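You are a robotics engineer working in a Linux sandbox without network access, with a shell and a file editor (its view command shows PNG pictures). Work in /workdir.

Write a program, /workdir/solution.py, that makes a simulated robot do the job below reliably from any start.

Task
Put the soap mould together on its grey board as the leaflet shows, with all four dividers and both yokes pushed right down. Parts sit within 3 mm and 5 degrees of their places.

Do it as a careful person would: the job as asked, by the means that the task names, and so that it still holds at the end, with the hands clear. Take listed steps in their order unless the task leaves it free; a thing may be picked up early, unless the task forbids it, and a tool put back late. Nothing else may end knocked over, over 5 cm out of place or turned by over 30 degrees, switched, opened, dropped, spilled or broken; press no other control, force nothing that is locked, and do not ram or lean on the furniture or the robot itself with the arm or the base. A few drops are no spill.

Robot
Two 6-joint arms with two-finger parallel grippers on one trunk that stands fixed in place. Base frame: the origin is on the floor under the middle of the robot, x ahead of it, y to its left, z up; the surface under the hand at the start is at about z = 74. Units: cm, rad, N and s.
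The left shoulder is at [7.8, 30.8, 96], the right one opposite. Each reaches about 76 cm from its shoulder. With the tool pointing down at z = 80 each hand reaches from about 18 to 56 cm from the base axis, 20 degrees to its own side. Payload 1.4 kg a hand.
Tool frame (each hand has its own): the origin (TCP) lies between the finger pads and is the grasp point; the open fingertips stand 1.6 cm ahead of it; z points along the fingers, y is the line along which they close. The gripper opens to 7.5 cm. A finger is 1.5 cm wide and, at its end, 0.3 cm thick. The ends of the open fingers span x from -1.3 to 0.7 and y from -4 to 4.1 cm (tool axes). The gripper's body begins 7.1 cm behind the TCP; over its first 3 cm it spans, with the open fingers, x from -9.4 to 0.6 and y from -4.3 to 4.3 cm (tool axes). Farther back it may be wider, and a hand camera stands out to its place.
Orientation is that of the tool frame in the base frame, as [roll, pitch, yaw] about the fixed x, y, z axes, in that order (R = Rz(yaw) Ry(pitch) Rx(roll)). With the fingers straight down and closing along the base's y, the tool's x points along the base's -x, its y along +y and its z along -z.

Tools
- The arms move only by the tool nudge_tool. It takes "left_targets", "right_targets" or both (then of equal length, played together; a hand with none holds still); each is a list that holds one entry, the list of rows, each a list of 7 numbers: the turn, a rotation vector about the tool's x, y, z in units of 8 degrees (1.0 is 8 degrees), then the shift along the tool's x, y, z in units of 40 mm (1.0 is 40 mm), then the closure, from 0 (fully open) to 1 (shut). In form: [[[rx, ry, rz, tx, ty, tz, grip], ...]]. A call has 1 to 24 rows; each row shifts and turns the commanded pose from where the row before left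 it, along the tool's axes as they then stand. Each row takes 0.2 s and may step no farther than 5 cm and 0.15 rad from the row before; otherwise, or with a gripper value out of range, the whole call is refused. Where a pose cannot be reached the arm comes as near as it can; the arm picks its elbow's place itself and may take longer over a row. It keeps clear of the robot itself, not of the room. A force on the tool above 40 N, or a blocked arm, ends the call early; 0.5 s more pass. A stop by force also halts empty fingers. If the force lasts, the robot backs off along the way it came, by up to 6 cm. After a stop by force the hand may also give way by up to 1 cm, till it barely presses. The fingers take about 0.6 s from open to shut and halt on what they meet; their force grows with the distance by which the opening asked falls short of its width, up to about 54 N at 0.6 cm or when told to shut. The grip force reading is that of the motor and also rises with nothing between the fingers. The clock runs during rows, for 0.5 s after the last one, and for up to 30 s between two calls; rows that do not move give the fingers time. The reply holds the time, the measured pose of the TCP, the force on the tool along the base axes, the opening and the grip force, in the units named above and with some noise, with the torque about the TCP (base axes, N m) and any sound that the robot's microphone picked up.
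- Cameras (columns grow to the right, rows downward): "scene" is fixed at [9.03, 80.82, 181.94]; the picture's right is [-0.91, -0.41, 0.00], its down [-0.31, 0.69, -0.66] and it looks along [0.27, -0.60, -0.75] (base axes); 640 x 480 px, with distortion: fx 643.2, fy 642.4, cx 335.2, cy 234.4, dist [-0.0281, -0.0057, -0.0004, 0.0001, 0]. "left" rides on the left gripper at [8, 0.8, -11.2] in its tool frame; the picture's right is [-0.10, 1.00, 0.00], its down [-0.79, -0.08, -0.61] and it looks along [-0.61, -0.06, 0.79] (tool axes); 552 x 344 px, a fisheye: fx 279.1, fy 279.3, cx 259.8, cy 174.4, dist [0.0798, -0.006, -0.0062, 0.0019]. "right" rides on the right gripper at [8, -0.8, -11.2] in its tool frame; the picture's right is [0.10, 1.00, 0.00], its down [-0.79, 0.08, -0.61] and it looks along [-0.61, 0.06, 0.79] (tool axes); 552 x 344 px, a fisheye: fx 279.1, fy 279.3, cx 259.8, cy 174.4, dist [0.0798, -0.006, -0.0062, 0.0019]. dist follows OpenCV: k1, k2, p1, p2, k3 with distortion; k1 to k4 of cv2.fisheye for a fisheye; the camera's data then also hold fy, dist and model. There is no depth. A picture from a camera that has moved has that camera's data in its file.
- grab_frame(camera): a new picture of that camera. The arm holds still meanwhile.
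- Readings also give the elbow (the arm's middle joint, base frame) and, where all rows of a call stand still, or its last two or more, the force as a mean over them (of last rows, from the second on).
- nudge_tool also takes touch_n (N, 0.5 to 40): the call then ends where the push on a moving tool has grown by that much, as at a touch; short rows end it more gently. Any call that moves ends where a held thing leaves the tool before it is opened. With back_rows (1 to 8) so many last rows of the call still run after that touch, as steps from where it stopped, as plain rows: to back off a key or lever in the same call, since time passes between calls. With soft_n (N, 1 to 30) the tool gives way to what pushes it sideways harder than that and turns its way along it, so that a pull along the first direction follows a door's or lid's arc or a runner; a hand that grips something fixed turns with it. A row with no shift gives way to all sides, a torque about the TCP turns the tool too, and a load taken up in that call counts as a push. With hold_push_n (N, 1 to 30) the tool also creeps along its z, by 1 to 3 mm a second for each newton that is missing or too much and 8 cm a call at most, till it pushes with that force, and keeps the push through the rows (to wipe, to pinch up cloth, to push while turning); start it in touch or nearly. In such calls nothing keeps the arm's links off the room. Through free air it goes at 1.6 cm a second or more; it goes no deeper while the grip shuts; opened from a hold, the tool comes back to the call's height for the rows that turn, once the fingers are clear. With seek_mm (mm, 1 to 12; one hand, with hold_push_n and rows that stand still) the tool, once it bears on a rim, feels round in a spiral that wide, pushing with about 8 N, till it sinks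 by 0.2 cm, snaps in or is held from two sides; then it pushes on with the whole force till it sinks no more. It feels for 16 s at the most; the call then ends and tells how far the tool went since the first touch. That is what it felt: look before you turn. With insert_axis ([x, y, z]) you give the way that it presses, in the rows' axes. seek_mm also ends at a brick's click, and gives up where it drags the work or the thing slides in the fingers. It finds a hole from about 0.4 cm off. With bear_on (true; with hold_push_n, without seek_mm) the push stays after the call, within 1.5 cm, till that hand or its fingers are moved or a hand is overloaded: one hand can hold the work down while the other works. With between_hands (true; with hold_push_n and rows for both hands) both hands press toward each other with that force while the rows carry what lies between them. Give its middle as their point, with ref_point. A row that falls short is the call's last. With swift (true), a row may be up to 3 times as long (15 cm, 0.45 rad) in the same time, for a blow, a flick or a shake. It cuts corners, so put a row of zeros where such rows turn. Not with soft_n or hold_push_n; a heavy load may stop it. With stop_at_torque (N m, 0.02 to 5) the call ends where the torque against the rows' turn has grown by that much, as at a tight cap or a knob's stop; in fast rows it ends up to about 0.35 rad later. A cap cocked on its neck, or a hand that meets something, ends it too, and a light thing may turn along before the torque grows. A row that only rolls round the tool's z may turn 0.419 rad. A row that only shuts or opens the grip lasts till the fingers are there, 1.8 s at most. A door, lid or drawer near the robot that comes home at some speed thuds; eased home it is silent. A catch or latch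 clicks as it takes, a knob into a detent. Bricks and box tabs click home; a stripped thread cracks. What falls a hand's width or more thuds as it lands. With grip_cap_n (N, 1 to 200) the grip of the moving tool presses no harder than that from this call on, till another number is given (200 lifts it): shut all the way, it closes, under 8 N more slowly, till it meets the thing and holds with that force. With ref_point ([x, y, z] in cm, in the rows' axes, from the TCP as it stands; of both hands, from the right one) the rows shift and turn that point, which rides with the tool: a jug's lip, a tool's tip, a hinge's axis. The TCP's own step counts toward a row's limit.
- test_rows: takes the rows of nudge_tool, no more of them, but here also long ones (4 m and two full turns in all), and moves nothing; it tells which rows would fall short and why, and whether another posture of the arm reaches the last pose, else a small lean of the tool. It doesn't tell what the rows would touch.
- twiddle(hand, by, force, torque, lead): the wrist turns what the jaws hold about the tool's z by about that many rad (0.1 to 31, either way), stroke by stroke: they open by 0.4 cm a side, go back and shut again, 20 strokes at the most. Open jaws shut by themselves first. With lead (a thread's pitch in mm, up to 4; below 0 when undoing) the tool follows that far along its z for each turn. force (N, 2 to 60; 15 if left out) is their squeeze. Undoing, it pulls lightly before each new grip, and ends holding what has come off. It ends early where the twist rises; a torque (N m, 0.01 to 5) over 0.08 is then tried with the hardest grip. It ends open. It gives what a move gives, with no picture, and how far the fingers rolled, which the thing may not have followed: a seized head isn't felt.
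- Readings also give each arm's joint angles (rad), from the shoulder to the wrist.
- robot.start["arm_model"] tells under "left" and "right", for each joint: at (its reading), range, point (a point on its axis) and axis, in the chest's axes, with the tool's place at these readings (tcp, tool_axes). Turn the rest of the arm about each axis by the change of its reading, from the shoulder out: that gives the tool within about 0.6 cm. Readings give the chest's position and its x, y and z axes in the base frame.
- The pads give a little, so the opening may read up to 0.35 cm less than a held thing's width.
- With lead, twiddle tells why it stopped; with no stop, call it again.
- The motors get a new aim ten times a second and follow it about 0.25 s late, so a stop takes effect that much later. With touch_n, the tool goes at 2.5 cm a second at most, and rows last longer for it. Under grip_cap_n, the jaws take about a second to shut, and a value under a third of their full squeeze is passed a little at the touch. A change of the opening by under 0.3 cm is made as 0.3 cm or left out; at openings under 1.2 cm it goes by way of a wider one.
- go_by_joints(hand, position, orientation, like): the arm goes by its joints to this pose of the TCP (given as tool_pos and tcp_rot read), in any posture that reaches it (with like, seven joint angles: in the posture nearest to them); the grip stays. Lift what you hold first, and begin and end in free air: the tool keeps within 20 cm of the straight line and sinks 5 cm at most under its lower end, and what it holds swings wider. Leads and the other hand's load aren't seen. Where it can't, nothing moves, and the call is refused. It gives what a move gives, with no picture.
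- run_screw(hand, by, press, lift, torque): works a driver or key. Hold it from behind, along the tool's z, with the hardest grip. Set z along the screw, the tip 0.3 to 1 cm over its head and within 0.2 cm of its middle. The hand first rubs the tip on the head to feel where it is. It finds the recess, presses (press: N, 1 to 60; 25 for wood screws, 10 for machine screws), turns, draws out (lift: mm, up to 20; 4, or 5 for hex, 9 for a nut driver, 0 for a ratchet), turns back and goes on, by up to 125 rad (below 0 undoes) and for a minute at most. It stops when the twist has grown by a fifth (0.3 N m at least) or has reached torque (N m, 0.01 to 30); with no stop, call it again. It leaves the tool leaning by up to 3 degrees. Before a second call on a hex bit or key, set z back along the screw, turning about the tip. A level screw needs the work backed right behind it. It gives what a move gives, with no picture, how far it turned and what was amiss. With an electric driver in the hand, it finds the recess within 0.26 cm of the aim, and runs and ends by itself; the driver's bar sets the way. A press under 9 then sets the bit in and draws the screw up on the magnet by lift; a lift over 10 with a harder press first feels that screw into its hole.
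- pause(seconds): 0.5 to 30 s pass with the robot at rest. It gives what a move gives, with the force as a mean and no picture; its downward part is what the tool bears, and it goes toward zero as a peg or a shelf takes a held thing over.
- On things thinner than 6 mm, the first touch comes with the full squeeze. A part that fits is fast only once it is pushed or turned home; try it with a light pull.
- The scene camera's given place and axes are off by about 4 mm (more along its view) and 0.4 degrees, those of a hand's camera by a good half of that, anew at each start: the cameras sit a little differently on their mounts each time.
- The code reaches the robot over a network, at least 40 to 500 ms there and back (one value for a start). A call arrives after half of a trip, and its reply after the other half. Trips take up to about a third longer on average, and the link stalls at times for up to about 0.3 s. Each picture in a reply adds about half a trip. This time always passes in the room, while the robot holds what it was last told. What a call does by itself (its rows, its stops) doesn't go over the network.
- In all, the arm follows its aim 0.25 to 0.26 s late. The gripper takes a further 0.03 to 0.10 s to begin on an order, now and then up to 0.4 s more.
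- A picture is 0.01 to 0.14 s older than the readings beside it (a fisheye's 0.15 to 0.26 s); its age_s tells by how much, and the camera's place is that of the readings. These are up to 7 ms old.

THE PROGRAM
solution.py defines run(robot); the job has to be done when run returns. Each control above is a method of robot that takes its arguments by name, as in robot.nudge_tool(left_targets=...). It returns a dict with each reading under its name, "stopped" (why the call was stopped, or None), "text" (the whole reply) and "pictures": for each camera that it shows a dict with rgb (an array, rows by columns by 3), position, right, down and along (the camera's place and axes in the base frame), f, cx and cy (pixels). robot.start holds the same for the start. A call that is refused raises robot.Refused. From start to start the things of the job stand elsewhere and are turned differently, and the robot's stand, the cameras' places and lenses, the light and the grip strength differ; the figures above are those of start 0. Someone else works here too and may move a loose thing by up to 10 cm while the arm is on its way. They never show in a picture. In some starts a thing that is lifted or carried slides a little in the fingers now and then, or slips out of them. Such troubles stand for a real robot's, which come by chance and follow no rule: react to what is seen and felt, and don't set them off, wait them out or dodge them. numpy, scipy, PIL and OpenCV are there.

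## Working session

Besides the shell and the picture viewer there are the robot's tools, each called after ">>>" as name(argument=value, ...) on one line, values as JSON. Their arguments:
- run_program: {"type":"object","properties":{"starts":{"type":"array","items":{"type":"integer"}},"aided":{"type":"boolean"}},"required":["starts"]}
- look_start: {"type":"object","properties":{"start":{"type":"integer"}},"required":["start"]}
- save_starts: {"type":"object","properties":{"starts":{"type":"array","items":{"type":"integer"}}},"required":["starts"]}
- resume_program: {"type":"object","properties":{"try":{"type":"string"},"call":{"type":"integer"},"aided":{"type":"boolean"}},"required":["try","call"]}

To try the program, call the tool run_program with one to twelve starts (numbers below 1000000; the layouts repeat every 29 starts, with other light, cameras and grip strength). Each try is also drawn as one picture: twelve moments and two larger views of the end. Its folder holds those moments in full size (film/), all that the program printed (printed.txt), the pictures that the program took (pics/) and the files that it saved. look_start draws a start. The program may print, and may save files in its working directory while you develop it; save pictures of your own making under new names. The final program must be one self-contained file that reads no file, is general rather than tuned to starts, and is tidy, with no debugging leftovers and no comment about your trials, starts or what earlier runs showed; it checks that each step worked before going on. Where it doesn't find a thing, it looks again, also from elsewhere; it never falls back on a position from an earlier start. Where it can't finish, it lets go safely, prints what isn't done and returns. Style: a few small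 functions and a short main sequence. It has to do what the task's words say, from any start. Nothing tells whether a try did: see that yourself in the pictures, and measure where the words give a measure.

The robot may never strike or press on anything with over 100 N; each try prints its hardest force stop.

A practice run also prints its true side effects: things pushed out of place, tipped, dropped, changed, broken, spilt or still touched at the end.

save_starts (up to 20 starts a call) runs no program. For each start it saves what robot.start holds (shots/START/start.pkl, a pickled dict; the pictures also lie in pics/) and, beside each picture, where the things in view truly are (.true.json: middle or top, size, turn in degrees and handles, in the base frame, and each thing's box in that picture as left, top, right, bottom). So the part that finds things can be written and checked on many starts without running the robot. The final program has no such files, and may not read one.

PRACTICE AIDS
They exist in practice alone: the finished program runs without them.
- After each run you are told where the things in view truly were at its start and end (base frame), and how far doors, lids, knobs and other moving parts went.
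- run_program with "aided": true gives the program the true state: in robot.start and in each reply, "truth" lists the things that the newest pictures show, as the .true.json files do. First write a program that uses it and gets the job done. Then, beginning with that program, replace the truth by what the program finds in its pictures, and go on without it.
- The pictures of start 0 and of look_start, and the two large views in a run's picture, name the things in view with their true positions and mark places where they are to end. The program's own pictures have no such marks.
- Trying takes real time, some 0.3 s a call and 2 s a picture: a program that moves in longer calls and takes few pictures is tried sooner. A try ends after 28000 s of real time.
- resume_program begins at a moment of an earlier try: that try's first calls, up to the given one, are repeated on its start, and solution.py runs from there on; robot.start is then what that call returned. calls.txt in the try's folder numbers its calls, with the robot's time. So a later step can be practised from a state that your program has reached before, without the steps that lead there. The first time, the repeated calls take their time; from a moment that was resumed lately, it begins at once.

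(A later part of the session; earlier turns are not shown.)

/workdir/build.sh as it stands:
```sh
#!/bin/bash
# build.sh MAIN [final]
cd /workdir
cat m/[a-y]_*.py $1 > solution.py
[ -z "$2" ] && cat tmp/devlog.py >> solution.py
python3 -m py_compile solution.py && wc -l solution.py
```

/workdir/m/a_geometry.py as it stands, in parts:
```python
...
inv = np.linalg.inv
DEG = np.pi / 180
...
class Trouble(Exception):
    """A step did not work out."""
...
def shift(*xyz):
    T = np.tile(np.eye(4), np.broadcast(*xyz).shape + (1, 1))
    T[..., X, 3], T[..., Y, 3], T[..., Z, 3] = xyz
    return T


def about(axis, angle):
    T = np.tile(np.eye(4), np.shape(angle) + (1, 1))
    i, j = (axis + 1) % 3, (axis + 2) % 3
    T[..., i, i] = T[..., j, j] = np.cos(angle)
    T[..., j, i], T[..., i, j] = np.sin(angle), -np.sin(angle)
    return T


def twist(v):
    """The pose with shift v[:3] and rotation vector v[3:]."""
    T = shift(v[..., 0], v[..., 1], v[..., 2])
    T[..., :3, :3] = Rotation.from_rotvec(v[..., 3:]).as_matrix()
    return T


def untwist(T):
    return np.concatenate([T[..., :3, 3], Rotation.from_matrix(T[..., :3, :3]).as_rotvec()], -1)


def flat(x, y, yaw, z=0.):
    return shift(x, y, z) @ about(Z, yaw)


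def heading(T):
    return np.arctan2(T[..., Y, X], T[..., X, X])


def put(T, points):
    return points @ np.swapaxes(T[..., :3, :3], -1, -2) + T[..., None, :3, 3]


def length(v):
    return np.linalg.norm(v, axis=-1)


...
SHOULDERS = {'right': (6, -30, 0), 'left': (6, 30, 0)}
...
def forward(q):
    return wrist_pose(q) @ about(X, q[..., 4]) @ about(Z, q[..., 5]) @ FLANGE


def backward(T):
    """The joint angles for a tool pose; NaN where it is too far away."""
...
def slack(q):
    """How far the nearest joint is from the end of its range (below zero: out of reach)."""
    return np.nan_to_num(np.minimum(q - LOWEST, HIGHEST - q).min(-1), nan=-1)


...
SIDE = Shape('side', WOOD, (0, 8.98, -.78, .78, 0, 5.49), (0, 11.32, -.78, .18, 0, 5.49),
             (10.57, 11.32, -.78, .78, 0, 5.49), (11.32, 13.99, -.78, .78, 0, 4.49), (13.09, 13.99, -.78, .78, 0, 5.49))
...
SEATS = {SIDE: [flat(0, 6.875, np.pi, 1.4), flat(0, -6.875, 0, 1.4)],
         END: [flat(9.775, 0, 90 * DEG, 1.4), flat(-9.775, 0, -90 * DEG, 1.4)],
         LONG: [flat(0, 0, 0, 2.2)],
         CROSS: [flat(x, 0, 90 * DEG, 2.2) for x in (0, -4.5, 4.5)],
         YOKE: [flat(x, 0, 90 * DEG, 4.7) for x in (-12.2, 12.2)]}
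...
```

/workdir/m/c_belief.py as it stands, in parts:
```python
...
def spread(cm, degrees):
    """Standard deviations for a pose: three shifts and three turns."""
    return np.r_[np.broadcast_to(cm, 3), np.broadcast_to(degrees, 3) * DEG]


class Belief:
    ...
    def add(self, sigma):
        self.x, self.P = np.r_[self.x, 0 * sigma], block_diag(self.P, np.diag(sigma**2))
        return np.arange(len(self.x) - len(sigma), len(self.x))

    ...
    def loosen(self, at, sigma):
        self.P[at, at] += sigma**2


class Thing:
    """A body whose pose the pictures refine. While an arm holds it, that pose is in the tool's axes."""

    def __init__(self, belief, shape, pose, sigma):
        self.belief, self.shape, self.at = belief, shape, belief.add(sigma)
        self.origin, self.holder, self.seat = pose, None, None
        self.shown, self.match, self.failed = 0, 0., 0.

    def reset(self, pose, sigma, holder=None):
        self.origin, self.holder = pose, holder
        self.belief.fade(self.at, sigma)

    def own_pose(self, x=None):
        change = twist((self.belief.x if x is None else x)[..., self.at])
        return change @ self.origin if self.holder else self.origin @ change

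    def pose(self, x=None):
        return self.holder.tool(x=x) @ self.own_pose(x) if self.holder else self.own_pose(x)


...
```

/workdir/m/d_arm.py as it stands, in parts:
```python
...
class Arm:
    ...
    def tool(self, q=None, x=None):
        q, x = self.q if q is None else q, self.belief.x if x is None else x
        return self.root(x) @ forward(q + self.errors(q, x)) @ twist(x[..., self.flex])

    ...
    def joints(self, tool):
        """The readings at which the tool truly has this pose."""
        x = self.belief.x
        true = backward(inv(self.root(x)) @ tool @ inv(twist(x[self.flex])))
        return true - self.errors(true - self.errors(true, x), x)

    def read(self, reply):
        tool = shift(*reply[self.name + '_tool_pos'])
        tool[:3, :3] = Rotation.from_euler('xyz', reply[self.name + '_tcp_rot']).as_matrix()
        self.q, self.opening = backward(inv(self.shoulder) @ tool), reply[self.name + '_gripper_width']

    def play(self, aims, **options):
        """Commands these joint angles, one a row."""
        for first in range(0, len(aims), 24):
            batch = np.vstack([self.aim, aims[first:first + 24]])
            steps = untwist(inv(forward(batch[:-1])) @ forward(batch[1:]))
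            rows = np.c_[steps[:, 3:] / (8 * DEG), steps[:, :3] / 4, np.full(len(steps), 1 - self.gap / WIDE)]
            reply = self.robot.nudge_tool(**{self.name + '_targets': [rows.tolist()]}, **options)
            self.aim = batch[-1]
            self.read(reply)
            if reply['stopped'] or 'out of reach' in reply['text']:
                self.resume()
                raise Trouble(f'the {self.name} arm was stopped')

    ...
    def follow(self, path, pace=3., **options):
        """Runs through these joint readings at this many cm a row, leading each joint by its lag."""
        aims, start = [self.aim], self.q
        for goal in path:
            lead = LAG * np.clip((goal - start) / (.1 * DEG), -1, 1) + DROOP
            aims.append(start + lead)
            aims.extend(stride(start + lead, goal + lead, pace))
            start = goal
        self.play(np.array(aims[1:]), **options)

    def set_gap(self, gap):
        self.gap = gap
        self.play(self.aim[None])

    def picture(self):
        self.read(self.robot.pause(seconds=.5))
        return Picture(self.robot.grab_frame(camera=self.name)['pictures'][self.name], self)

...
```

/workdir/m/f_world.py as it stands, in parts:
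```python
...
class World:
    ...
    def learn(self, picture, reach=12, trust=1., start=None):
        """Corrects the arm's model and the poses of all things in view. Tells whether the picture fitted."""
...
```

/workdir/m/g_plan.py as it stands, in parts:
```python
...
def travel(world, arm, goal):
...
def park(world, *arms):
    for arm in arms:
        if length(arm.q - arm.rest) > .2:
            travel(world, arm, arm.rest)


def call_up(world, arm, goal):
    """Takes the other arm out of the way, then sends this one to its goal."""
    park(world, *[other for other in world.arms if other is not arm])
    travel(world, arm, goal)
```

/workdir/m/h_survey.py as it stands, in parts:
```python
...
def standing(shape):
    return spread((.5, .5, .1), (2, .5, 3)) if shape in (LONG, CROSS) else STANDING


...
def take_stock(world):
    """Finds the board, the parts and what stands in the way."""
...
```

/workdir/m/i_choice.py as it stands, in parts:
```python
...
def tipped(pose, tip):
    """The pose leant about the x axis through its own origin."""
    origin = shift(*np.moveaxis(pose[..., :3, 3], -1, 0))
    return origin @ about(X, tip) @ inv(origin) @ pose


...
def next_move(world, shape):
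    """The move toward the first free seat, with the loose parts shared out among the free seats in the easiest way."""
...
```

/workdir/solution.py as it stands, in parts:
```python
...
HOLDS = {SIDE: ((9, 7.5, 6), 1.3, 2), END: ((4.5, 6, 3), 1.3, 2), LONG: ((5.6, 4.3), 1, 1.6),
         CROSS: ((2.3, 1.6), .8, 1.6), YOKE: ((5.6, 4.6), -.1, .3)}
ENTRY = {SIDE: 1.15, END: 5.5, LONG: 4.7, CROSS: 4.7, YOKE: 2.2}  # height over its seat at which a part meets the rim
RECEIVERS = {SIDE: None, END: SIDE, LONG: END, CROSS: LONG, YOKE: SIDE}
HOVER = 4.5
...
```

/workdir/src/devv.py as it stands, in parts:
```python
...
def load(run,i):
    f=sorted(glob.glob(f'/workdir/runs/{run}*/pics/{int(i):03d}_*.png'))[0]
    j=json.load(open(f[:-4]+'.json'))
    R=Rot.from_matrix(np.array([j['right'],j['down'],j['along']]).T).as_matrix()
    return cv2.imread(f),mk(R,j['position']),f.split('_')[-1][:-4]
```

```bash
cd /workdir && python3 - <<'E'
def sub(f,a,b,n=1):
    s=open(f).read(); assert a in s,(f,a); open(f,'w').write(s.replace(a,b,n))
sub('m/d_arm.py',"""            aims.append(start + lead)
            aims.extend""","""            if len(aims) == 1 or abs(start + lead - aims[-1]).max() > .2 * DEG:
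                aims.append(start + lead)
            aims.extend""")
sub('m/d_arm.py',"""    def set_gap(self, gap):""","""    def glide(self, tool, pace=1., **options):
        \"\"\"Moves the tool to this pose along a straight line.\"\"\"
        step = untwist(inv(self.tool()) @ tool)
        fractions = np.linspace(0, 1, int(length(step[:3]) / 1.2) + 2)[1:, None]
        path = self.joints(self.tool() @ twist(fractions * step))
        if slack(path).min() < 0:
            raise Trouble(f'the {self.name} arm does not reach')
        self.follow(path, pace, **options)

    def rise(self, height):
        \"\"\"Lifts the tool straight up, as far as it reaches.\"\"\"
        tools = shift(0, 0, np.linspace(0, height, 21)) @ self.tool()
        self.glide(tools[max(0, np.cumprod(slack(self.joints(tools)) > .01).sum() - 1)])

    def set_gap(self, gap):""")
sub('m/d_arm.py',"""        self.gap = gap
        self.play(self.aim[None])""","""        self.gap = gap
        self.follow([self.q])""")
sub('m/c_belief.py',"""    def own_pose(self""","""    def loosen(self, sigma):
        self.belief.loosen(self.at, sigma)

    def own_pose(self""")
E
cat > m/j_pick.py <<'E'
# ---------------------------------------------------------------- picking up

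IN_HAND = spread((.2, .05, .2), (.5, 2, .5))
SLIDE = spread((.1, .003, .1), (.02, 1, .02))


def watch_load(world, arm):
    """Finds out by a picture how the part now sits in the fingers."""
    part, picture = arm.load, arm.picture()
    part.loosen(SLIDE)
    world.learn(picture, 12)
    note('  load', part.shown, round(part.match, 2), 'open', arm.opening, untwist(part.own_pose() @ inv(part.origin)) / spread(1, 1))  # dev


def pick(world, move):
    part, arm = move.part, move.arm
    arm.gap = move.gap
    grip = part.pose() @ tipped(move.grasp, move.tip)
    call_up(world, arm, arm.joints(shift(0, 0, HOVER) @ grip))
    for _ in range(3):
        part.loosen(standing(part.shape) / 2)
        world.learn(arm.picture(), 20)
        note('  seen', part.shown, round(part.match, 2), untwist(inv(grip) @ part.pose() @ tipped(move.grasp, move.tip)) / spread(1, 1))  # dev
        if part.match < .4:
            raise Trouble(f'the {part.shape.name} is not where it was')
        grip = part.pose() @ tipped(move.grasp, move.tip)
        if length((arm.tool() - grip)[:2, 3]) < .4:
            break
        arm.glide(shift(0, 0, HOVER) @ grip)
    arm.glide(grip)
    note('  down', untwist(inv(grip) @ arm.tool()) / spread(1, 1))  # dev
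    arm.set_gap(0)
    off = untwist(inv(grip) @ arm.tool()) * (1, 0, 1, 0, 1, 0)
    part.reset(inv(move.grasp @ twist(off)), IN_HAND, arm)
    arm.load, part.seat = part, None
    arm.rise(7)
    watch_load(world, arm)


E
cat > m/k_insert.py <<'E'
# ---------------------------------------------------------------- putting in

SEATED = spread((.06, .06, .03), (.8, .2, .3))
CLEAR = .35  # how high over the rim a part is lined up
SHOULDER = np.eye(6)[1]


def feet(shape, pose):
    """Both ends of a part's lower edge."""
    return put(pose, np.outer((-1, 1), (shape.half_length, 0, 0)))


def place_of(world, move):
    """The move's goal, shifted and turned as the parts that take this one really sit."""
    shape = move.part.shape
    takers = [p for p in world.parts if p.shape is RECEIVERS[shape] and p.seat is not None]
    if not takers or move.seat is None:
        return move.goal
    ends = []
    for end in feet(shape, shift(0, 0, ENTRY[shape]) @ move.goal):
        taker = min(takers, key=lambda p: length(p.seat[:3, 3] - end))
        ends.append(put(taker.pose() @ inv(taker.seat), end[None])[0])
    (x, y, _), (dx, dy, _) = np.mean(ends, 0), ends[1] - ends[0]
    return flat(x, y, np.arctan2(dy, dx), move.goal[Z, 3])


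def level(pose):
    return flat(*pose[:2, 3], heading(pose), pose[Z, 3])


def landing(arm, q, rim):
    """If the shoulder alone lowered the load: its miss at the rim (half that along, then across at each end),
    and how far the shoulder turns for each cm."""
    now, later = feet(arm.load.shape, inv(level(rim)) @ arm.tool(np.array([q, q + .01 * SHOULDER])) @ arm.load.own_pose())
    sink = (now - later)[:, Z:]
    hit = now + (later - now) * now[:, Z:] / sink
    return np.array([hit[:, X].mean() / 2, *hit[:, Y]]), .01 / sink.mean()


def line_up(arm, rim, tolerance):
    """Brings the load just over the rim. Friction makes the joints land a little differently each time, so they
    back off and come again; swing and tool turn, the steadiest, do so alone where that is enough."""
    base = arm.joints(rim @ inv(arm.load.own_pose()))
    low = base - SHOULDER * CLEAR * landing(arm, base, rim)[1]
    upward = np.sign(arm.joints(shift(0, 0, .5) @ rim @ inv(arm.load.own_pose())) - base)
    for _ in range(16):
        miss, turn = landing(arm, arm.q, rim)
        height = feet(arm.load.shape, arm.load.pose())[:, Z] - rim[Z, 3]
        note('    miss', miss * 10, 'h', height * 10, 'dq', (arm.q - low) / DEG)  # dev
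        level_enough = height.min() > .1 and height.max() < 1 and np.ptp(height) < .25
        if level_enough and abs(miss).max() < tolerance:
            return
        moved = np.array([1, 0, 0, 0, 0, 1.])
        slopes = np.array([landing(arm, arm.q + 1e-3 * e, rim)[0] - miss for e in np.diag(moved)]).T / 1e-3
        step = -np.linalg.lstsq(slopes, miss, rcond=None)[0]
        if level_enough and abs(miss + slopes @ step).max() < .6 * tolerance:
            moved[5] *= abs(miss[1] - miss[2]) > .7 * tolerance
            slopes *= moved
            goal = arm.q - np.linalg.lstsq(slopes, miss, rcond=None)[0]
            arm.follow([goal - moved * .8 * DEG, goal + moved * arm.bias], .25)
        else:
            goal, moved = low, np.array([1, -1, upward[2], upward[3], 1, 1]) * [1, 1, -1, -1, 1, 1] * [1, -1, 1, 1, 1, 1]
            arm.follow([goal - moved * 1.2 * DEG, goal + arm.bias], .3)
        arm.bias += .3 * abs(moved) * np.clip(goal - arm.q, -.3 * DEG, .3 * DEG)
        note('      moved', moved, (arm.q - goal) / DEG, 'bias', arm.bias / DEG)  # dev


def heights(arm, goal):
    return feet(arm.load.shape, arm.load.pose())[:, Z] - goal[Z, 3]


def let_go(world, arm, play, seat):
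    part = arm.load
    pose = part.pose()
    arm.set_gap(2 * part.shape.half_width + play)
    if seat is not None and pose[:2, X] @ seat[:2, X] < 0:
        pose = pose @ about(Z, np.pi)
    part.reset(level(pose), 2 * SEATED)
    arm.load, part.seat = None, seat
    arm.rise(HOVER)
    world.learn(arm.picture(), 6)
    note('  left', part.shown, round(part.match, 2), untwist(inv(seat if seat is not None else pose) @ part.pose()) / spread(.1, 1))  # dev


def insert(world, move):
    part, arm, shape = move.part, move.arm, move.part.shape
    entry = ENTRY[shape]
    inward = shift(0, -.2 * np.sign(move.goal[Y, 3]) * (shape is SIDE), 0)
    travel(world, arm, arm.joints(shift(0, 0, entry + 1.5) @ move.goal @ inv(part.own_pose())))
    arm.bias = np.zeros(6)
    for attempt in range(6):
        for tolerance in .1, .04:
            for p in world.parts:
                if p.seat is not None:
                    p.loosen(SEATED / 4)
            watch_load(world, arm)
            line_up(arm, shift(0, 0, entry) @ inward @ place_of(world, move), tolerance * (1 + (shape is SIDE)))
        goal = place_of(world, move)
        miss, turn = landing(arm, arm.q, shift(0, 0, entry) @ inward @ goal)
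        arm.follow([arm.q + SHOULDER * turn * (heights(arm, goal).max() - entry + .3)], .2)
        note('  dip', (heights(arm, goal) - entry) * 10, feet(shape, inv(level(goal)) @ part.pose())[:, :2].ravel() * 10 - [-10 * shape.half_length, 0, 10 * shape.half_length, 0])  # dev
        watch_load(world, arm)
        note('  dip', (heights(arm, goal) - entry) * 10, feet(shape, inv(level(goal)) @ part.pose())[:, :2].ravel() * 10 - [-10 * shape.half_length, 0, 10 * shape.half_length, 0])  # dev
        if heights(arm, goal).max() < entry - .08:
            break
        arm.rise(.8)
    else:
        raise Trouble(f'the {shape.name} does not go in')
    hand = inv(part.own_pose())
    if shape is SIDE:
        goal = inv(inward) @ inv(inward) @ goal
        arm.glide(shift(0, 0, .9) @ goal @ hand, .2)
        note('  slid', heights(arm, goal) * 10, feet(shape, inv(level(move.goal)) @ part.pose())[:, :2].ravel() * 10 - [-10 * shape.half_length, 0, 10 * shape.half_length, 0])  # dev
    arm.glide(shift(0, 0, -.3) @ goal @ hand, .4)
    note('  down', heights(arm, goal) * 10, feet(shape, inv(level(move.goal)) @ part.pose())[:, :2].ravel() * 10 - [-10 * shape.half_length, 0, 10 * shape.half_length, 0])  # dev
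    watch_load(world, arm)
    note('  down', heights(arm, goal) * 10, feet(shape, inv(level(move.goal)) @ part.pose())[:, :2].ravel() * 10 - [-10 * shape.half_length, 0, 10 * shape.half_length, 0])  # dev
    let_go(world, arm, HOLDS[shape][2], move.seat)


def shelve(world, move):
    part, arm = move.part, move.arm
    travel(world, arm, arm.joints(shift(0, 0, 2) @ move.goal @ inv(part.own_pose())))
    watch_load(world, arm)
    arm.glide(shift(0, 0, -.2) @ move.goal @ inv(part.own_pose()), .4)
    let_go(world, arm, 2, None)


E
cat > tmp/x3.py <<'E'
def run(robot):
    world = World(robot)
    take_stock(world)
    for shape in SEATS:
        while any(p.shape is shape and p.seat is None for p in world.parts):
            move = next_move(world, shape)
            note(describe(move))  # dev
            pick(world, move)
            (shelve if move.seat is None else insert)(world, move)
    park(world, *world.arms)
E
cat > tmp/devlog.py <<'E'


_notes = []


def note(*a):
    _notes.append('[%d] ' % len(_log.log) + ' '.join(str(v) for v in a))


def describe(m):
    g=m.grasp; lean=np.arcsin(abs(g[X,Z]))*np.sign(g[X,Z]*-g[X,X])/DEG; sh=m.part.shape
    return 'MOVE %s %s%.1f/%d%s%s%s%s c%.0f%s'%(sh.name,m.arm.name[0].upper(),sh.half_length-abs(g[X,3]),round(lean),' t%d'%round(m.tip/DEG) if m.tip else '',' shallow'*int(abs(sh.height-g[Z,3]-HOLDS[sh][1][0])>.1),' tight'*int(m.gap-2*sh.half_width-abs(m.tip/DEG)/25<1.5),' in%d'%round(-m.goal[Y,Z]/DEG) if m.goal[Y,Z] else '',m.cost,'*' if m.seat is None else '')


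class _Log:
    def __init__(s, robot):
        s.robot, s.start, s.log, s.Refused = robot, robot.start, [], robot.Refused
    def __getattr__(s, name):
        def call(**k):
            r = getattr(s.robot, name)(**k)
            s.log.append((name, k, {a: ({c: {d: e for d, e in p.items() if d != 'rgb'} for c, p in b.items()} if a == 'pictures' else b) for a, b in r.items()}))
            if r.get('stopped') or 'out of reach' in r['text']: note('STOPPED', r.get('stopped'), r['text'][:300].replace('\n', ' '))
            return r
        return call


_run, _learn, _states = run, World.learn, []


def _learn2(w, picture, *a, **k):
    before = w.belief.x.copy()
    r = _learn(w, picture, *a, **k)
    if len(w.parts) and w.heights.min() == 0:
        _states.append(dict(call=len(_log.log), arm=picture.arm.name, ok=r, x0=before, x=w.belief.x.copy(), sd=np.sqrt(np.diag(w.belief.P)), eye=picture.pose,
                            things=[(t.shape.name, t.pose(), t.shown, t.match, bool(t.holder), t.seat) for t in w.board + w.parts]))
    return r


World.learn = _learn2


def run(robot):
    import pickle, traceback, time
    global _log
    np.set_printoptions(precision=2, suppress=True, linewidth=170)
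    _log = _Log(robot); t = time.process_time()
    try:
        _run(_log)
    except Exception:
        note(traceback.format_exc()); print(traceback.format_exc()[-200:])
    print('calls', len(_log.log), 'pictures', sum(c[0] == 'grab_frame' for c in _log.log), 'cpu', round(time.process_time() - t))
    pickle.dump((robot.start, _log.log), open('log.pkl', 'wb'))
    pickle.dump(_states, open('states.pkl', 'wb'))
    open('notes.txt', 'w').write('\n'.join(_notes) + '\n')
E
./build.sh tmp/x3.py
```

```text
1247 solution.py
```

>>> run_program(starts=[11,14,8], aided=true)

```text
start 11: the program ran to its end; ended at 92 s after 49 calls; force stops 0; side effects: sm side0 is still touched; picture: runs/013_start11/film.png
truly, at the start (base frame, cm): mould side middle [34.4, 16.1, 76.8], turned 169.0 degrees; mould end middle [26.2, -33.8, 76.7], turned -3.0 degrees; yoke middle [31.4, 35.6, 75.5], turned -102.0 degrees; mould side middle [31.0, 25.3, 76.8], turned 179.0 degrees; mould end middle [32.5, -34.5, 76.7], turned -13.0 degrees; yoke middle [21.0, -5.4, 75.5], turned -25.0 degrees; long divider middle [42.0, -23.3, 76.9], turned 0.0 degrees; cross divider middle [42.0, -27.1, 76.9], turned -90.0 degrees; cross divider middle [42.0, -30.9, 76.9], turned -90.0 degrees; cross divider middle [42.0, -34.7, 76.9], turned -90.0 degrees; leaflet middle [57.6, 0.0, 88.7], turned -90.0 degrees; scent can middle [48.7, 43.0, 83.0], turned -90.0 degrees; green coupling middle [30.7, 48.9, 74.9], turned 180.0 degrees; blue coupling middle [35.3, 48.9, 74.9], turned -180.0 degrees
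truly, at the end (base frame, cm): mould side middle [34.1, 15.5, 82.9], turned 170.0 degrees; mould end middle [26.2, -33.8, 76.7], turned -3.0 degrees; yoke middle [31.4, 35.6, 75.5], turned -102.0 degrees; mould side middle [31.0, 25.3, 76.8], turned 179.0 degrees; mould end middle [32.5, -34.5, 76.7], turned -13.0 degrees; yoke middle [21.0, -5.4, 75.5], turned -25.0 degrees; long divider middle [42.0, -23.3, 76.9], turned 0.0 degrees; cross divider middle [42.0, -27.1, 76.9], turned -90.0 degrees; cross divider middle [42.0, -30.9, 76.9], turned -90.0 degrees; cross divider middle [42.0, -34.7, 76.9], turned -90.0 degrees; yellow coupling middle [25.7, 48.9, 74.9], turned 180.0 degrees; red coupling middle [20.7, 48.9, 74.9], turned 180.0 degrees; green coupling middle [30.7, 48.9, 74.9], turned 180.0 degrees; scent can middle [48.7, 43.0, 83.0], turned -90.0 degrees; blue coupling middle [35.3, 48.9, 74.9], turned -180.0 degrees; leaflet middle [57.6, 0.0, 88.7], turned -90.0 degrees
^^^^^^^^^^^^^^^^^^^^^^^^^^^^^^^^^^^^^^^^^^^^^^^^^^
  File "solution.py", line 810, in travel
    raise Trouble(f'no free way for the {arm.name} arm')
<run_path>.Trouble: no free way for the right arm

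calls 49 pictures 15 cpu 24

start 14: the program ran to its end; ended at 99 s after 48 calls; force stops 0; side effects: sm side0 is still touched; picture: runs/013_start14/film.png
truly, at the start (base frame, cm): mould side middle [40.8, 28.1, 76.8], turned -6.0 degrees; mould end middle [29.4, -41.1, 76.7], turned -110.0 degrees; yoke middle [42.8, 20.3, 75.5], turned -81.0 degrees; mould side middle [37.1, 11.9, 76.8], turned 179.0 degrees; mould end middle [28.7, -24.7, 76.7], turned 165.0 degrees; yoke middle [26.5, -1.8, 75.5], turned -170.0 degrees; long divider middle [47.0, -28.3, 76.9], turned 0.0 degrees; cross divider middle [47.0, -32.1, 76.9], turned -90.0 degrees; cross divider middle [47.0, -35.9, 76.9], turned -90.0 degrees; cross divider middle [47.0, -39.7, 76.9], turned -90.0 degrees; leaflet middle [62.6, -5.0, 88.7], turned -90.0 degrees; red coupling middle [25.7, 43.9, 74.9], turned 180.0 degrees; scent can middle [53.7, 38.0, 83.0], turned -90.0 degrees; yellow coupling middle [30.7, 43.9, 74.9], turned 180.0 degrees
truly, at the end (base frame, cm): mould side middle [40.2, 28.1, 83.3], turned -6.0 degrees; mould end middle [29.4, -41.1, 76.7], turned -110.0 degrees; yoke middle [42.8, 20.3, 75.5], turned -81.0 degrees; mould side middle [37.1, 11.9, 76.8], turned 179.0 degrees; mould end middle [28.7, -24.7, 76.7], turned 165.0 degrees; yoke middle [26.5, -1.8, 75.5], turned -170.0 degrees; long divider middle [47.0, -28.3, 76.9], turned 0.0 degrees; cross divider middle [47.0, -32.1, 76.9], turned -90.0 degrees; cross divider middle [47.0, -35.9, 76.9], turned -90.0 degrees; cross divider middle [47.0, -39.7, 76.9], turned -90.0 degrees; green coupling middle [35.7, 43.9, 74.9], turned 180.0 degrees; yellow coupling middle [30.7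, 43.9, 74.9], turned 180.0 degrees; blue coupling middle [40.3, 43.9, 74.9], turned -180.0 degrees; red coupling middle [25.7, 43.9, 74.9], turned 180.0 degrees; scent can middle [53.7, 38.0, 83.0], turned -90.0 degrees; colour can middle [53.7, 51.0, 83.0], turned -90.0 degrees
^^^^^^^^^^^^^^^^^^^^^^^^^^^^^^^^^^^^^^^^^^^^^^^^^^^
  File "solution.py", line 810, in travel
    raise Trouble(f'no free way for the {arm.name} arm')
<run_path>.Trouble: no free way for the left arm

calls 48 pictures 15 cpu 25

start 8: the program ran to its end; ended at 316 s after 123 calls; force stops 0; side effects: sm side0 is still touched; picture: runs/013_start8/film.png
truly, at the start (base frame, cm): mould side middle [41.3, 17.6, 76.8], turned 0.0 degrees; mould end middle [30.0, -25.8, 76.7], turned -152.0 degrees; yoke middle [36.9, 30.8, 75.5], turned 101.0 degrees; mould side middle [47.1, 23.7, 76.8], turned -180.0 degrees; mould end middle [42.8, -31.8, 76.7], turned 9.0 degrees; yoke middle [32.3, 1.6, 75.5], turned 174.0 degrees; long divider middle [52.0, -23.3, 76.9], turned 0.0 degrees; cross divider middle [52.0, -27.1, 76.9], turned -90.0 degrees; cross divider middle [52.0, -30.9, 76.9], turned -90.0 degrees; cross divider middle [52.0, -34.7, 76.9], turned -90.0 degrees; leaflet middle [67.6, 0.0, 88.7], turned -90.0 degrees
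truly, at the end (base frame, cm): mould side middle [52.3, -2.0, 78.2], turned -90.0 degrees; mould end middle [30.0, -25.8, 76.7], turned -152.0 degrees; yoke middle [36.9, 30.8, 75.5], turned 101.0 degrees; mould side middle [47.1, 23.7, 76.8], turned -180.0 degrees; mould end middle [42.8, -31.8, 76.7], turned 9.0 degrees; yoke middle [32.3, 1.6, 75.5], turned 174.0 degrees; long divider middle [52.0, -23.3, 76.9], turned 0.0 degrees; cross divider middle [52.0, -27.1, 76.9], turned -90.0 degrees; cross divider middle [52.0, -30.9, 76.9], turned -90.0 degrees; cross divider middle [52.0, -34.7, 76.9], turned -90.0 degrees; leaflet middle [67.6, 0.0, 88.7], turned -90.0 degrees; scent can middle [58.7, 43.0, 83.0], turned -90.0 degrees; blue coupling middle [45.3, 48.9, 74.9], turned -180.0 degrees; green coupling middle [40.7, 48.9, 74.9], turned 180.0 degrees
 ** On entry to DLASCL parameter number  4 had an illegal value
 ** On entry to DLASCL parameter number  4 had an illegal value
/linalg/_linalg.py", line 175, in _raise_linalgerror_lstsq
    raise LinAlgError("SVD did not converge in Linear Least Squares")
numpy.linalg.LinAlgError: SVD did not converge in Linear Least Squares

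calls 123 pictures 23 cpu 28
```

```bash
cd /workdir && head -5 runs/013_start11/notes.txt runs/013_start14/notes.txt; cut -c1-150 runs/013_start8/notes.txt | head -120; cat runs/013_start8/calls.txt | sed -n 40,70p
```

```text
==> runs/013_start11/notes.txt <==
[40] MOVE side R9.0/15 c2
[44]   seen 186.0 0.97 [ 0.01  0.01 -0.01  0.01  0.01  0.04]
[45]   down [ 0.21 -0.45  0.51  0.98  0.34 -0.36]
[49]   load 50.0 0.82 open 1.55 [-0.09 -0.01  0.02  0.03  0.65 -0.13]
[49] Traceback (most recent call last):

==> runs/013_start14/notes.txt <==
[40] MOVE side L9.0/10 c1
[43]   seen 170.0 0.98 [ 0.06  0.02 -0.01 -0.    0.   -0.04]
[44]   down [0.35 0.04 0.25 0.09 0.33 0.07]
[48]   load 46.0 0.98 open 1.55 [ 0.02 -0.02  0.02 -0.14 -0.44 -0.12]
[48] Traceback (most recent call last):
[40] MOVE side L6.0/10 c2
[43]   seen 117.0 0.98 [-0.01 -0.    0.    0.02 -0.    0.17]
[46]   seen 190.0 0.97 [ 0.03  0.02 -0.01 -0.01  0.   -0.08]
[47]   down [ 0.38  0.09  0.23 -0.28  0.98  0.17]
[51]   load 94.0 0.91 open 1.55 [-0.01  0.01 -0.03  0.05 -0.2   0.17]
[54]   load 93.0 0.92 open 1.55 [ 0.01  0.   -0.11  0.1  -0.23  0.1 ]
[54]     miss [2.42 3.51 6.4 ] h [ 8.77 12.07] dq [ 0.08  0.96 -3.71  4.03  0.26  0.11]
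[55]       moved [ 1.  1.  1. -1.  1.  1.] [-0.1   0.4   0.43 -0.36 -0.34 -0.09] bias [ 0.03 -0.09 -0.09  0.09  0.09  0.03]
[55]     miss [-0.96  1.87  0.27] h [-1.22 -2.45] dq [-0.1   0.4   0.43 -0.36 -0.34 -0.09]
[56]       moved [ 1.  1.  1. -1.  1.  1.] [-0.26  0.5   0.31 -0.17  0.04  0.15] bias [ 0.11 -0.18 -0.18  0.14  0.08 -0.02]
[56]     miss [-0.94  1.74  1.23] h [-3.04 -2.25] dq [-0.26  0.5   0.31 -0.17  0.04  0.15]
[57]       moved [ 1.  1.  1. -1.  1.  1.] [ 0.04  0.89 -0.52  0.42  0.21  0.17] bias [ 0.1  -0.27 -0.09  0.05  0.02 -0.07]
[57]     miss [ 0.52 -1.25  0.22] h [-3.58 -1.68] dq [ 0.04  0.89 -0.52  0.42  0.21  0.17]
[58]       moved [ 1.  1.  1. -1.  1.  1.] [-0.13  0.92 -0.44  0.5   0.03 -0.03] bias [ 0.14 -0.36  0.   -0.04  0.01 -0.06]
[58]     miss [-0.25  1.71  1.21] h [-4.03 -2.43] dq [-0.13  0.92 -0.44  0.5   0.03 -0.03]
[59]       moved [ 1.  1.  1. -1.  1.  1.] [ 0.04  0.84 -0.33  0.49  0.02 -0.14] bias [ 0.13 -0.45  0.09 -0.13 -0.   -0.02]
[59]     miss [0.46 0.97 0.77] h [-3.79 -2.21] dq [ 0.04  0.84 -0.33  0.49  0.02 -0.14]
[60]       moved [ 1.  1.  1. -1.  1.  1.] [-0.19  0.81 -0.33  0.51  0.11  0.2 ] bias [ 0.18 -0.54  0.18 -0.22 -0.03 -0.08]
[60]     miss [-0.28  1.61  2.09] h [-3.79 -1.87] dq [-0.19  0.81 -0.33  0.51  0.11  0.2 ]
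[61]       moved [ 1.  1.  1. -1.  1.  1.] [-0.01  0.93 -0.59  0.67  0.09  0.02] bias [ 0.19 -0.63  0.27 -0.31 -0.06 -0.08]
[61]     miss [0.36 0.66 1.14] h [-3.64 -1.76] dq [-0.01  0.93 -0.59  0.67  0.09  0.02]
[62]       moved [ 1.  1.  1. -1.  1.  1.] [ 0.29  1.25 -0.97  0.46  0.1  -0.24] bias [ 0.1  -0.72  0.36 -0.4  -0.09 -0.01]
[62]     miss [ 1.02 -2.85 -2.46] h [-4.27 -3.01] dq [ 0.29  1.25 -0.97  0.46  0.1  -0.24]
[63]       moved [ 1.  1.  1. -1.  1.  1.] [-0.09  0.74 -0.22  0.38  0.15  0.05] bias [ 0.13 -0.81  0.43 -0.49 -0.13 -0.02]
[63]     miss [0.12 0.95 1.22] h [-3.67 -1.78] dq [-0.09  0.74 -0.22  0.38  0.15  0.05]
[64]       moved [ 1.  1.  1. -1.  1.  1.] [-0.06  0.82 -0.42  0.39  0.21  0.15] bias [ 0.14 -0.9   0.52 -0.58 -0.19 -0.07]
[64]     miss [ 0.19 -0.28  0.64] h [-3.5  -1.59] dq [-0.06  0.82 -0.42  0.39  0.21  0.15]
[65]       moved [ 1.  1.  1. -1.  1.  1.] [ 0.17  1.03 -0.44 -0.26  0.46 -0.08] bias [ 0.09 -0.99  0.61 -0.5  -0.28 -0.05]
[65]     miss [ 0.69 -4.66 -3.79] h [-5.01 -3.17] dq [ 0.17  1.03 -0.44 -0.26  0.46 -0.08]
[66]       moved [ 1.  1.  1. -1.  1.  1.] [-0.1   0.42  0.44 -0.07 -0.05  0.14] bias [ 0.12 -1.08  0.52 -0.48 -0.27 -0.09]
[66]     miss [-0.19  1.44  1.66] h [-2.88 -2.1 ] dq [-0.1   0.42  0.44 -0.07 -0.05  0.14]
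[67]       moved [ 1.  1.  1. -1.  1.  1.] [ 0.03  0.09  0.99 -0.36 -0.02 -0.15] bias [ 0.11 -1.11  0.43 -0.39 -0.26 -0.04]
[67]     miss [0.49 1.62 1.11] h [-2.43 -1.71] dq [ 0.03  0.09  0.99 -0.36 -0.02 -0.15]
[68]       moved [ 1.  1.  1. -1.  1.  1.] [0.01 0.   0.28 0.46 0.11 0.15] bias [ 0.11 -1.11  0.34 -0.48 -0.3  -0.09]
[68]     miss [0.97 1.66 3.04] h [0.99 2.32] dq [0.01 0.   0.28 0.46 0.11 0.15]
[69]       moved [ 1.  1.  1. -1.  1.  1.] [-0.04  0.31  0.68 -0.29  0.    0.09] bias [ 0.12 -1.2   0.25 -0.39 -0.3  -0.11]
[69]     miss [0.05 0.78 1.07] h [-2.98 -2.21] dq [-0.04  0.31  0.68 -0.29  0.    0.09]
[70]       moved [ 1.  1.  1. -1.  1.  1.] [-0.11 -0.21  1.08 -0.52  0.2   0.09] bias [ 0.16 -1.14  0.16 -0.3  -0.36 -0.14]
[72]   load 93.0 0.74 open 1.55 [-0.02  0.   -0.07  0.07 -1.06  0.11]
[72]     miss [-0.79  3.36  1.87] h [5.04 0.7 ] dq [-0.02 -1.42  3.14 -1.94 -0.68 -0.  ]
[73]       moved [ 1.  1.  1. -1.  1.  1.] [ 0.07 -0.14  1.16 -0.59 -0.25  0.15] bias [ 0.14 -1.09  0.07 -0.21 -0.28 -0.19]
[73]     miss [0.14 0.66 1.3 ] h [ 0.07 -0.87] dq [ 0.07 -0.14  1.16 -0.59 -0.25  0.15]
[74]       moved [ 1.  1.  1. -1.  1.  1.] [ 0.03  0.04  0.43  0.07  0.   -0.06] bias [ 0.13 -1.11 -0.02 -0.24 -0.28 -0.17]
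[74]     miss [0.56 1.37 1.45] h [0.66 1.09] dq [ 0.03  0.04  0.43  0.07  0.   -0.06]
[75]       moved [ 1.  1.  1. -1.  1.  1.] [ 0.01  0.29  0.3  -0.15  0.15  0.36] bias [ 0.12 -1.19 -0.11 -0.19 -0.33 -0.26]
[75]     miss [ 0.33 -1.43  0.64] h [-1.14 -0.36] dq [ 0.01  0.29  0.3  -0.15  0.15  0.36]
[76]       moved [ 1.  1.  1. -1.  1.  1.] [-0.03  0.3   0.29  0.15  0.16  0.09] bias [ 0.13 -1.28 -0.2  -0.23 -0.37 -0.28]
[76]     miss [0.51 0.86 1.61] h [-1.85 -0.27] dq [-0.03  0.3   0.29  0.15  0.16  0.09]
[77]       moved [ 1.  1.  1. -1.  1.  1.] [-0.01 -0.02 -0.91  0.49 -0.1   0.06] bias [ 0.14 -1.28 -0.11 -0.32 -0.34 -0.3 ]
[77]     miss [-0.36 -0.35 -0.26] h [9.26 6.89] dq [-0.01 -0.02 -0.91  0.49 -0.1   0.06]
[78]   dip [-2.74 -1.71] [-2.11  4.23 -2.11  2.8 ]
[80]   load 93.0 0.8 open 1.55 [-0.02  0.01 -0.12  0.07 -1.88  0.11]
[80]   dip [ 0.66 -2.17] [-1.72  3.53 -1.74  2.74]
[83]   load 85.0 0.89 open 1.55 [ 0.01  0.   -0.08  0.08 -2.55  0.11]
[83]     miss [-0.13  4.49  2.87] h [15.33  9.49] dq [ 0.23 -0.05 -1.67  1.69 -1.14 -0.37]
[84]       moved [ 1.  1.  1. -1.  1.  1.] [-0.01 -0.69 -0.76  0.41  0.03 -0.17] bias [ 0.14 -1.19 -0.02 -0.41 -0.35 -0.25]
[84]     miss [-0.14  0.05 -0.75] h [15.2  11.88] dq [-0.01 -0.69 -0.76  0.41  0.03 -0.17]
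[85]       moved [ 1.  1.  1. -1.  1.  1.] [ 0.01  0.11  0.33 -0.09 -0.48  0.07] bias [ 0.14 -1.22 -0.11 -0.39 -0.26 -0.27]
[85]     miss [-0.53  1.51  1.24] h [2.45 0.33] dq [ 0.01  0.11  0.33 -0.09 -0.48  0.07]
[86]       moved [ 1.  1.  1. -1.  1.  1.] [-0.01 -0.   -0.72  0.82 -0.15 -0.12] bias [ 0.14 -1.22 -0.02 -0.48 -0.22 -0.24]
[86]     miss [0.15 2.09 1.59] h [7.45 6.13] dq [-0.01 -0.   -0.72  0.82 -0.15 -0.12]
[87]       moved [1. 0. 0. 0. 0. 0.] [ 0.08  0.62  0.06  0.3   0.11 -0.02] bias [ 0.12 -1.22 -0.02 -0.48 -0.22 -0.24]
[87]     miss [1.96 0.61 1.98] h [-0.22  1.26] dq [ 0.31  0.61 -0.66  1.12 -0.04 -0.14]
[88]       moved [ 1.  1.  1. -1.  1.  1.] [-0.06 -0.64  0.07 -0.57 -0.51 -0.2 ] bias [ 0.13 -1.13 -0.04 -0.39 -0.13 -0.18]
[88]     miss [-1.63  0.5  -1.9 ] h [12.92  7.08] dq [-0.06 -0.64  0.07 -0.57 -0.51 -0.2 ]
[89]       moved [ 1.  1.  1. -1.  1.  1.] [-0.34 -0.27 -1.62  1.33 -0.43  0.12] bias [ 0.22 -1.05  0.05 -0.48 -0.04 -0.21]
[89]     miss [-1.7   4.42  3.15] h [15.75 11.68] dq [-0.34 -0.27 -1.62  1.33 -0.43  0.12]
[90]       moved [ 1.  1.  1. -1.  1.  1.] [-0.82  0.42 -3.04  2.03 -0.32  0.37] bias [ 0.31 -1.14  0.14 -0.57  0.05 -0.3 ]
[90]     miss [-3.67  6.35  4.09] h [15.7  11.99] dq [-0.82  0.42 -3.04  2.03 -0.32  0.37]
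[91]       moved [ 1.  1.  1. -1.  1.  1.] [ 0.16 -0.48  0.28 -0.33  0.22  0.17] bias [ 0.27 -1.05  0.06 -0.48 -0.01 -0.35]
[91]     miss [ 0.78 -2.9  -1.14] h [7.26 5.96] dq [ 0.16 -0.48  0.28 -0.33  0.22  0.17]
[92]       moved [1. 0. 0. 0. 0. 1.] [-0.01  1.36 -2.56  1.44  0.47  0.28] bias [ 0.27 -1.05  0.06 -0.48 -0.01 -0.44]
[92]     miss [-0.07 -3.25 -1.16] h [4.76 6.04] dq [-0.17  0.88 -2.28  1.12  0.69  0.39]
[93]       moved [ 1.  1.  1. -1.  1.  1.] [-0.45 -0.05 -1.97  2.2   0.28  0.12] bias [ 0.36 -1.03  0.15 -0.57 -0.1  -0.48]
[93]     miss [-0.27  5.71  5.4 ] h [11.89 12.6 ] dq [-0.45 -0.05 -1.97  2.2   0.28  0.12]
[94]       moved [ 1.  1.  1. -1.  1.  1.] [-0.78 -0.52 -1.23  1.4  -0.01  0.29] bias [ 0.45 -0.94  0.24 -0.66 -0.09 -0.56]
[94]     miss [-2.4   7.53  5.7 ] h [14.49 12.71] dq [-0.78 -0.52 -1.23  1.4  -0.01  0.29]
[95]       moved [ 1.  1.  1. -1.  1.  1.] [-0.81 -0.08 -2.04  1.61 -0.32  0.18] bias [ 0.54 -0.92  0.33 -0.75 -0.   -0.62]
[95]     miss [-3.36  7.75  4.67] h [15.42 11.95] dq [-0.81 -0.08 -2.04  1.61 -0.32  0.18]
[96]       moved [ 1.  1.  1. -1.  1.  1.] [-0.73 -0.67 -0.87  0.97 -0.87  0.3 ] bias [ 0.63 -0.83  0.42 -0.84  0.09 -0.71]
[96]     miss [-3.74  8.71  5.81] h [17.27 11.29] dq [-0.73 -0.67 -0.87  0.97 -0.87  0.3 ]
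[97]       moved [ 1.  1.  1. -1.  1.  1.] [-0.37 -0.27 -1.48  1.38 -0.54  0.19] bias [ 0.72 -0.75  0.51 -0.93  0.18 -0.77]
[97]     miss [-1.8   5.27  4.13] h [15.07 11.02] dq [-0.37 -0.27 -1.48  1.38 -0.54  0.19]
[98]       moved [ 1.  1.  1. -1.  1.  1.] [-0.52 -0.65 -0.7   0.71 -0.51  0.03] bias [ 0.81 -0.66  0.6  -1.02  0.27 -0.77]
[98]     miss [-2.56  6.3   3.47] h [15.48 10.84] dq [-0.52 -0.65 -0.7   0.71 -0.51  0.03]
[99]       moved [ 1.  1.  1. -1.  1.  1.] [ 0.25 -0.58  0.26 -0.31  0.01  0.09] bias [ 0.73 -0.57  0.52 -0.93  0.26 -0.8 ]
[101]   load 97.0 0.26 open 1.55 [ 0.05  0.   -0.09  0.07 -2.82  0.12]
[101]     miss [ 0.83 -1.25 -0.4 ] h [11.05  6.62] dq [ 0.35 -1.39  1.75 -1.08 -0.41 -0.02]
[102]       moved [ 1.  1.  1. -1.  1.  1.] [-0.02 -0.88  1.45 -1.22  0.22  0.14] bias [ 0.74 -0.48  0.43 -0.84  0.2  -0.84]
[102]     miss [-0.06 -1.79 -1.27] h [5.81 4.23] dq [-0.02 -0.88  1.45 -1.22  0.22  0.14]
[103]       moved [ 1.  1.  1. -1.  1.  1.] [-0.37 -1.11 -0.05  0.44 -0.6   0.13] bias [ 0.83 -0.39  0.45 -0.93  0.29 -0.88]
[103]     miss [-1.91  5.65  3.98] h [17.   11.81] dq [-0.37 -1.11 -0.05  0.44 -0.6   0.13]
[104]       moved [ 1.  1.  1. -1.  1.  1.] [ 0.32 -0.11 -0.96  0.18 -1.31 -0.1 ] bias [ 0.74 -0.35  0.54 -0.98  0.38 -0.85]
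[104]     miss [-1.22 -0.35 -1.41] h [14.81  6.18] dq [ 0.32 -0.11 -0.96  0.18 -1.31 -0.1 ]
[105]       moved [ 1.  1.  1. -1.  1.  1.] [-0.22 -1.13  0.05  0.36 -0.73  0.1 ] bias [ 0.8  -0.26  0.52 -1.07  0.47 -0.88]
[105]     miss [-1.52  4.81  3.52] h [17.18 11.41] dq [-0.22 -1.13  0.05  0.36 -0.73  0.1 ]
[106]       moved [ 1.  1.  1. -1.  1.  1.] [-0.52 -0.91 -0.4   0.48 -0.53  0.29] bias [ 0.89 -0.17  0.61 -1.16  0.56 -0.97]
[106]     miss [-2.61  5.45  3.81] h [16.74 11.58] dq [-0.52 -0.91 -0.4   0.48 -0.53  0.29]
[107]       moved [ 1.  1.  1. -1.  1.  1.] [-0.32 -0.45 -1.32  1.11 -0.83  0.2 ] bias [ 0.98 -0.08  0.7  -1.25  0.65 -1.03]
[107]     miss [-2.23  5.02  3.63] h [17.38 11.36] dq [-0.32 -0.45 -1.32  1.11 -0.83  0.2 ]
[108]       moved [ 1.  1.  1. -1.  1.  1.] [-0.12  0.06 -2.24  1.72 -0.94  0.27] bias [ 1.02 -0.1   0.79 -1.34  0.74 -1.11]
[108]     miss [-1.58  3.56  3.44] h [17.03 11.01] dq [-0.12  0.06 -2.24  1.72 -0.94  0.27]
[109]       moved [ 1.  1.  1. -1.  1.  1.] [-0.72 -1.22  0.18 -0.13 -0.83 -0.26] bias [ 1.11 -0.01  0.74 -1.3   0.83 -1.03]
[109]     miss [-4.11  8.68  2.77] h [18.41 11.2 ] dq [-0.72 -1.22  0.18 -0.13 -0.83 -0.26]
[110]       moved [ 1.  1.  1. -1.  1.  1.] [ 0.34  0.6  -1.61  0.7  -0.24  0.05] bias [ 1.02 -0.1   0.83 -1.39  0.9  -1.05]
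[110]     miss [ 0.58 -3.52 -2.06] h [7.1  4.39] dq [ 0.34  0.6  -1.61  0.7  -0.24  0.05]
[111]       moved [ 1.  1.  1. -1.  1.  1.] [-0.05  0.5  -1.34  0.44  0.41  0.13] bias [ 1.03 -0.19  0.92 -1.48  0.81 -1.09]
[111]     miss [-0.08 -2.82 -1.96] h [4.98 4.81] dq [-0.05  0.5  -1.34  0.44  0.41  0.13]
[112]       moved [ 1.  1.  1. -1.  1.  1.] [-0.07  0.57 -1.51  0.58  0.45  0.03] bias [ 1.05 -0.28  1.01 -1.57  0.72 -1.1 ]
[112]     miss [-0.05 -2.37 -1.99] h [4.97 5.06] dq [-0.07  0.57 -1.51  0.58  0.45  0.03]
[113]       moved [ 1.  1.  1. -1.  1.  1.] [ 0.16  1.32 -3.1   1.71  0.28  0.01] bias [ 1.01 -0.37  1.1  -1.66  0.64 -1.1 ]
[113]     miss [ 0.75 -3.24 -1.85] h [5.34 5.43] dq [ 0.16  1.32 -3.1   1.71  0.28  0.01]
[114]       moved [ 1.  1.  1. -1.  1.  1.] [-0.12  0.31 -0.94  0.26  0.6   0.19] bias [ 1.04 -0.46  1.19 -1.74  0.55 -1.16]
[114]     miss [ 0.01 -2.63 -1.54] h [4.29 4.98] dq [-0.12  0.31 -0.94  0.26  0.6   0.19]
[115]       moved [ 1.  1.  1. -1.  1.  1.] [-0.17  0.24 -0.82  0.16  0.75  0.13] bias [ 1.09 -0.53  1.28 -1.79  0.46 -1.2 ]
[115]     miss [ 0.   -2.49 -1.75] h [3.93 5.17] dq [-0.17  0.24 -0.82  0.16  0.75  0.13]
[116]       moved [ 1.  1.  1. -1.  1.  1.] [-0.03 -0.36 -0.   -0.08  0.62 -0.12] bias [ 1.1  -0.44  1.28 -1.76  0.37 -1.16]
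[116]     miss [ 0.72 -1.45 -1.29] h [6.14 6.76] dq [-0.03 -0.36 -0.   -0.08  0.62 -0.12]
[117]       moved [1. 0. 0. 0. 0. 0.] [ 0.06  0.97 -1.81  1.19  0.5   0.6 ] bias [ 1.08 -0.44  1.28 -1.76  0.37 -1.16]
[118]   dip [1.92 6.07] [-2.56 -0.33 -2.59  0.02]
40 53.0 s grab_frame
41 77.2 s nudge_tool
42 78.2 s pause
43 78.3 s grab_frame
44 79.7 s nudge_tool
45 80.8 s pause
46 80.8 s grab_frame
47 83.7 s nudge_tool
48 84.7 s nudge_tool
49 87.8 s nudge_tool
50 88.9 s pause
51 89.0 s grab_frame
52 94.4 s nudge_tool
53 95.5 s pause
54 95.5 s grab_frame
55 99.8 s nudge_tool
56 104.0 s nudge_tool
57 108.2 s nudge_tool
58 112.4 s nudge_tool
59 116.6 s nudge_tool
60 120.8 s nudge_tool
61 125.0 s nudge_tool
62 129.1 s nudge_tool
63 133.5 s nudge_tool
64 137.7 s nudge_tool
65 141.7 s nudge_tool
66 145.9 s nudge_tool
67 149.8 s nudge_tool
68 153.8 s nudge_tool
69 157.6 s nudge_tool
70 161.6 s nudge_tool
```

```bash
cd /workdir && cat >> tmp/lib.py <<'E'
def reading(st,r,h):
    T=shift(*r[h+'_tool_pos']); T[:3,:3]=Rotation.from_euler('xyz',r[h+'_tcp_rot']).as_matrix()
    return inv(shift(*np.add(SHOULDERS[h],st['chest position'])))@T
def track(run):
    """per call: name, hand, aims (rows), q, reply"""
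    st,L=pickle.load(open(glob.glob(f'/workdir/runs/{run}')[0]+'/log.pkl','rb')); A={h:reading(st,st,h) for h in SHOULDERS}; out=[]; last=None
    for i,(n,k,r) in enumerate(L):
        if n=='nudge_tool':
            h=[h for h in SHOULDERS if h+'_targets' in k][0]; aims=[A[h]]
            for row in k[h+'_targets'][0]: aims.append(aims[-1]@twist(np.r_[np.array(row[3:6])*4,np.array(row[:3])*8*DEG]))
            A[h]=aims[-1]; last=h,backward(np.array(aims))
        elif n=='go_by_joints':
            h=k['hand']; A[h]=reading(st,{h+'_tool_pos':k['position'],h+'_tcp_rot':k['orientation']},h); last=h,backward(np.array([A[h]]*2))
        elif n!='pause' or last is None: continue
        out.append((i+1,n,last[0],last[1],backward(reading(st,r,last[0])),r))
    return out
def jac(q):
    T=forward(q); D=forward(q+1e-6*np.eye(6)); return np.c_[(D[:,:3,3]-T[:3,3])/100,Rotation.from_matrix(D[:,:3,:3]@T[:3,:3].T).as_rotvec()].T/1e-6
E
cat > tmp/t12.py <<'E'
exec(open('/workdir/tmp/lib.py').read())
R=[]
for run in [f'012_start{s}' for s in (14,16,17,19,20,21,22,27)]+['013_start8']:
    for i,n,h,aims,q,r in track(run):
        if n=='pause' or run.startswith('013'):
            tau=jac(q).T@np.r_[r[h+'_ft_force'],r[h+'_torque']]; k=max(0,len(aims)-3)
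            R.append((run[:3]=='013' and i>49,*(aims[-1]-q),*tau,*np.sign(aims[-1]-aims[k])*(abs(aims[-1]-aims[k])>.5*DEG),*q,int(run.split('start')[1])*2+(h=='left')))
R=np.array(R,float)
for j in range(6):
    for ld in 0,1:
        m=R[:,0]==ld; e,t=R[m,1+j],R[m,7+j]; A=np.c_[e,e*0+1]; c=np.linalg.lstsq(A,t,rcond=None)[0]
        print(j,ld,'K',c,'res %.3f of %.3f'%((t-A@c).std(),t.std()),end=' ')
        for d in 1,-1:
            mm=m&(R[:,13+j]==d); print('| dir',d,mm.sum(),'%.2f+-%.2f'%(R[mm,1+j].mean()/DEG,R[mm,1+j].std()/DEG) if mm.any() else '',end=' ')
        print()
E
python3 tmp/t12.py
```

```text
numpy/linalg/_linalg.py:2431: RuntimeWarning: invalid value encountered in det
  r = _umath_linalg.det(a, signature=signature)
Traceback (most recent call last):
  File "/workdir/tmp/t12.py", line 6, in <module>
    tau=jac(q).T@np.r_[r[h+'_ft_force'],r[h+'_torque']]; k=max(0,len(aims)-3)
        ~~~^^^
  File "<string>", line 57, in jac
  File "scipy/spatial/transform/_rotation.pyx", line 1159, in scipy.spatial.transform._rotation.Rotation.from_matrix
numpy.linalg.LinAlgError: SVD did not converge
```

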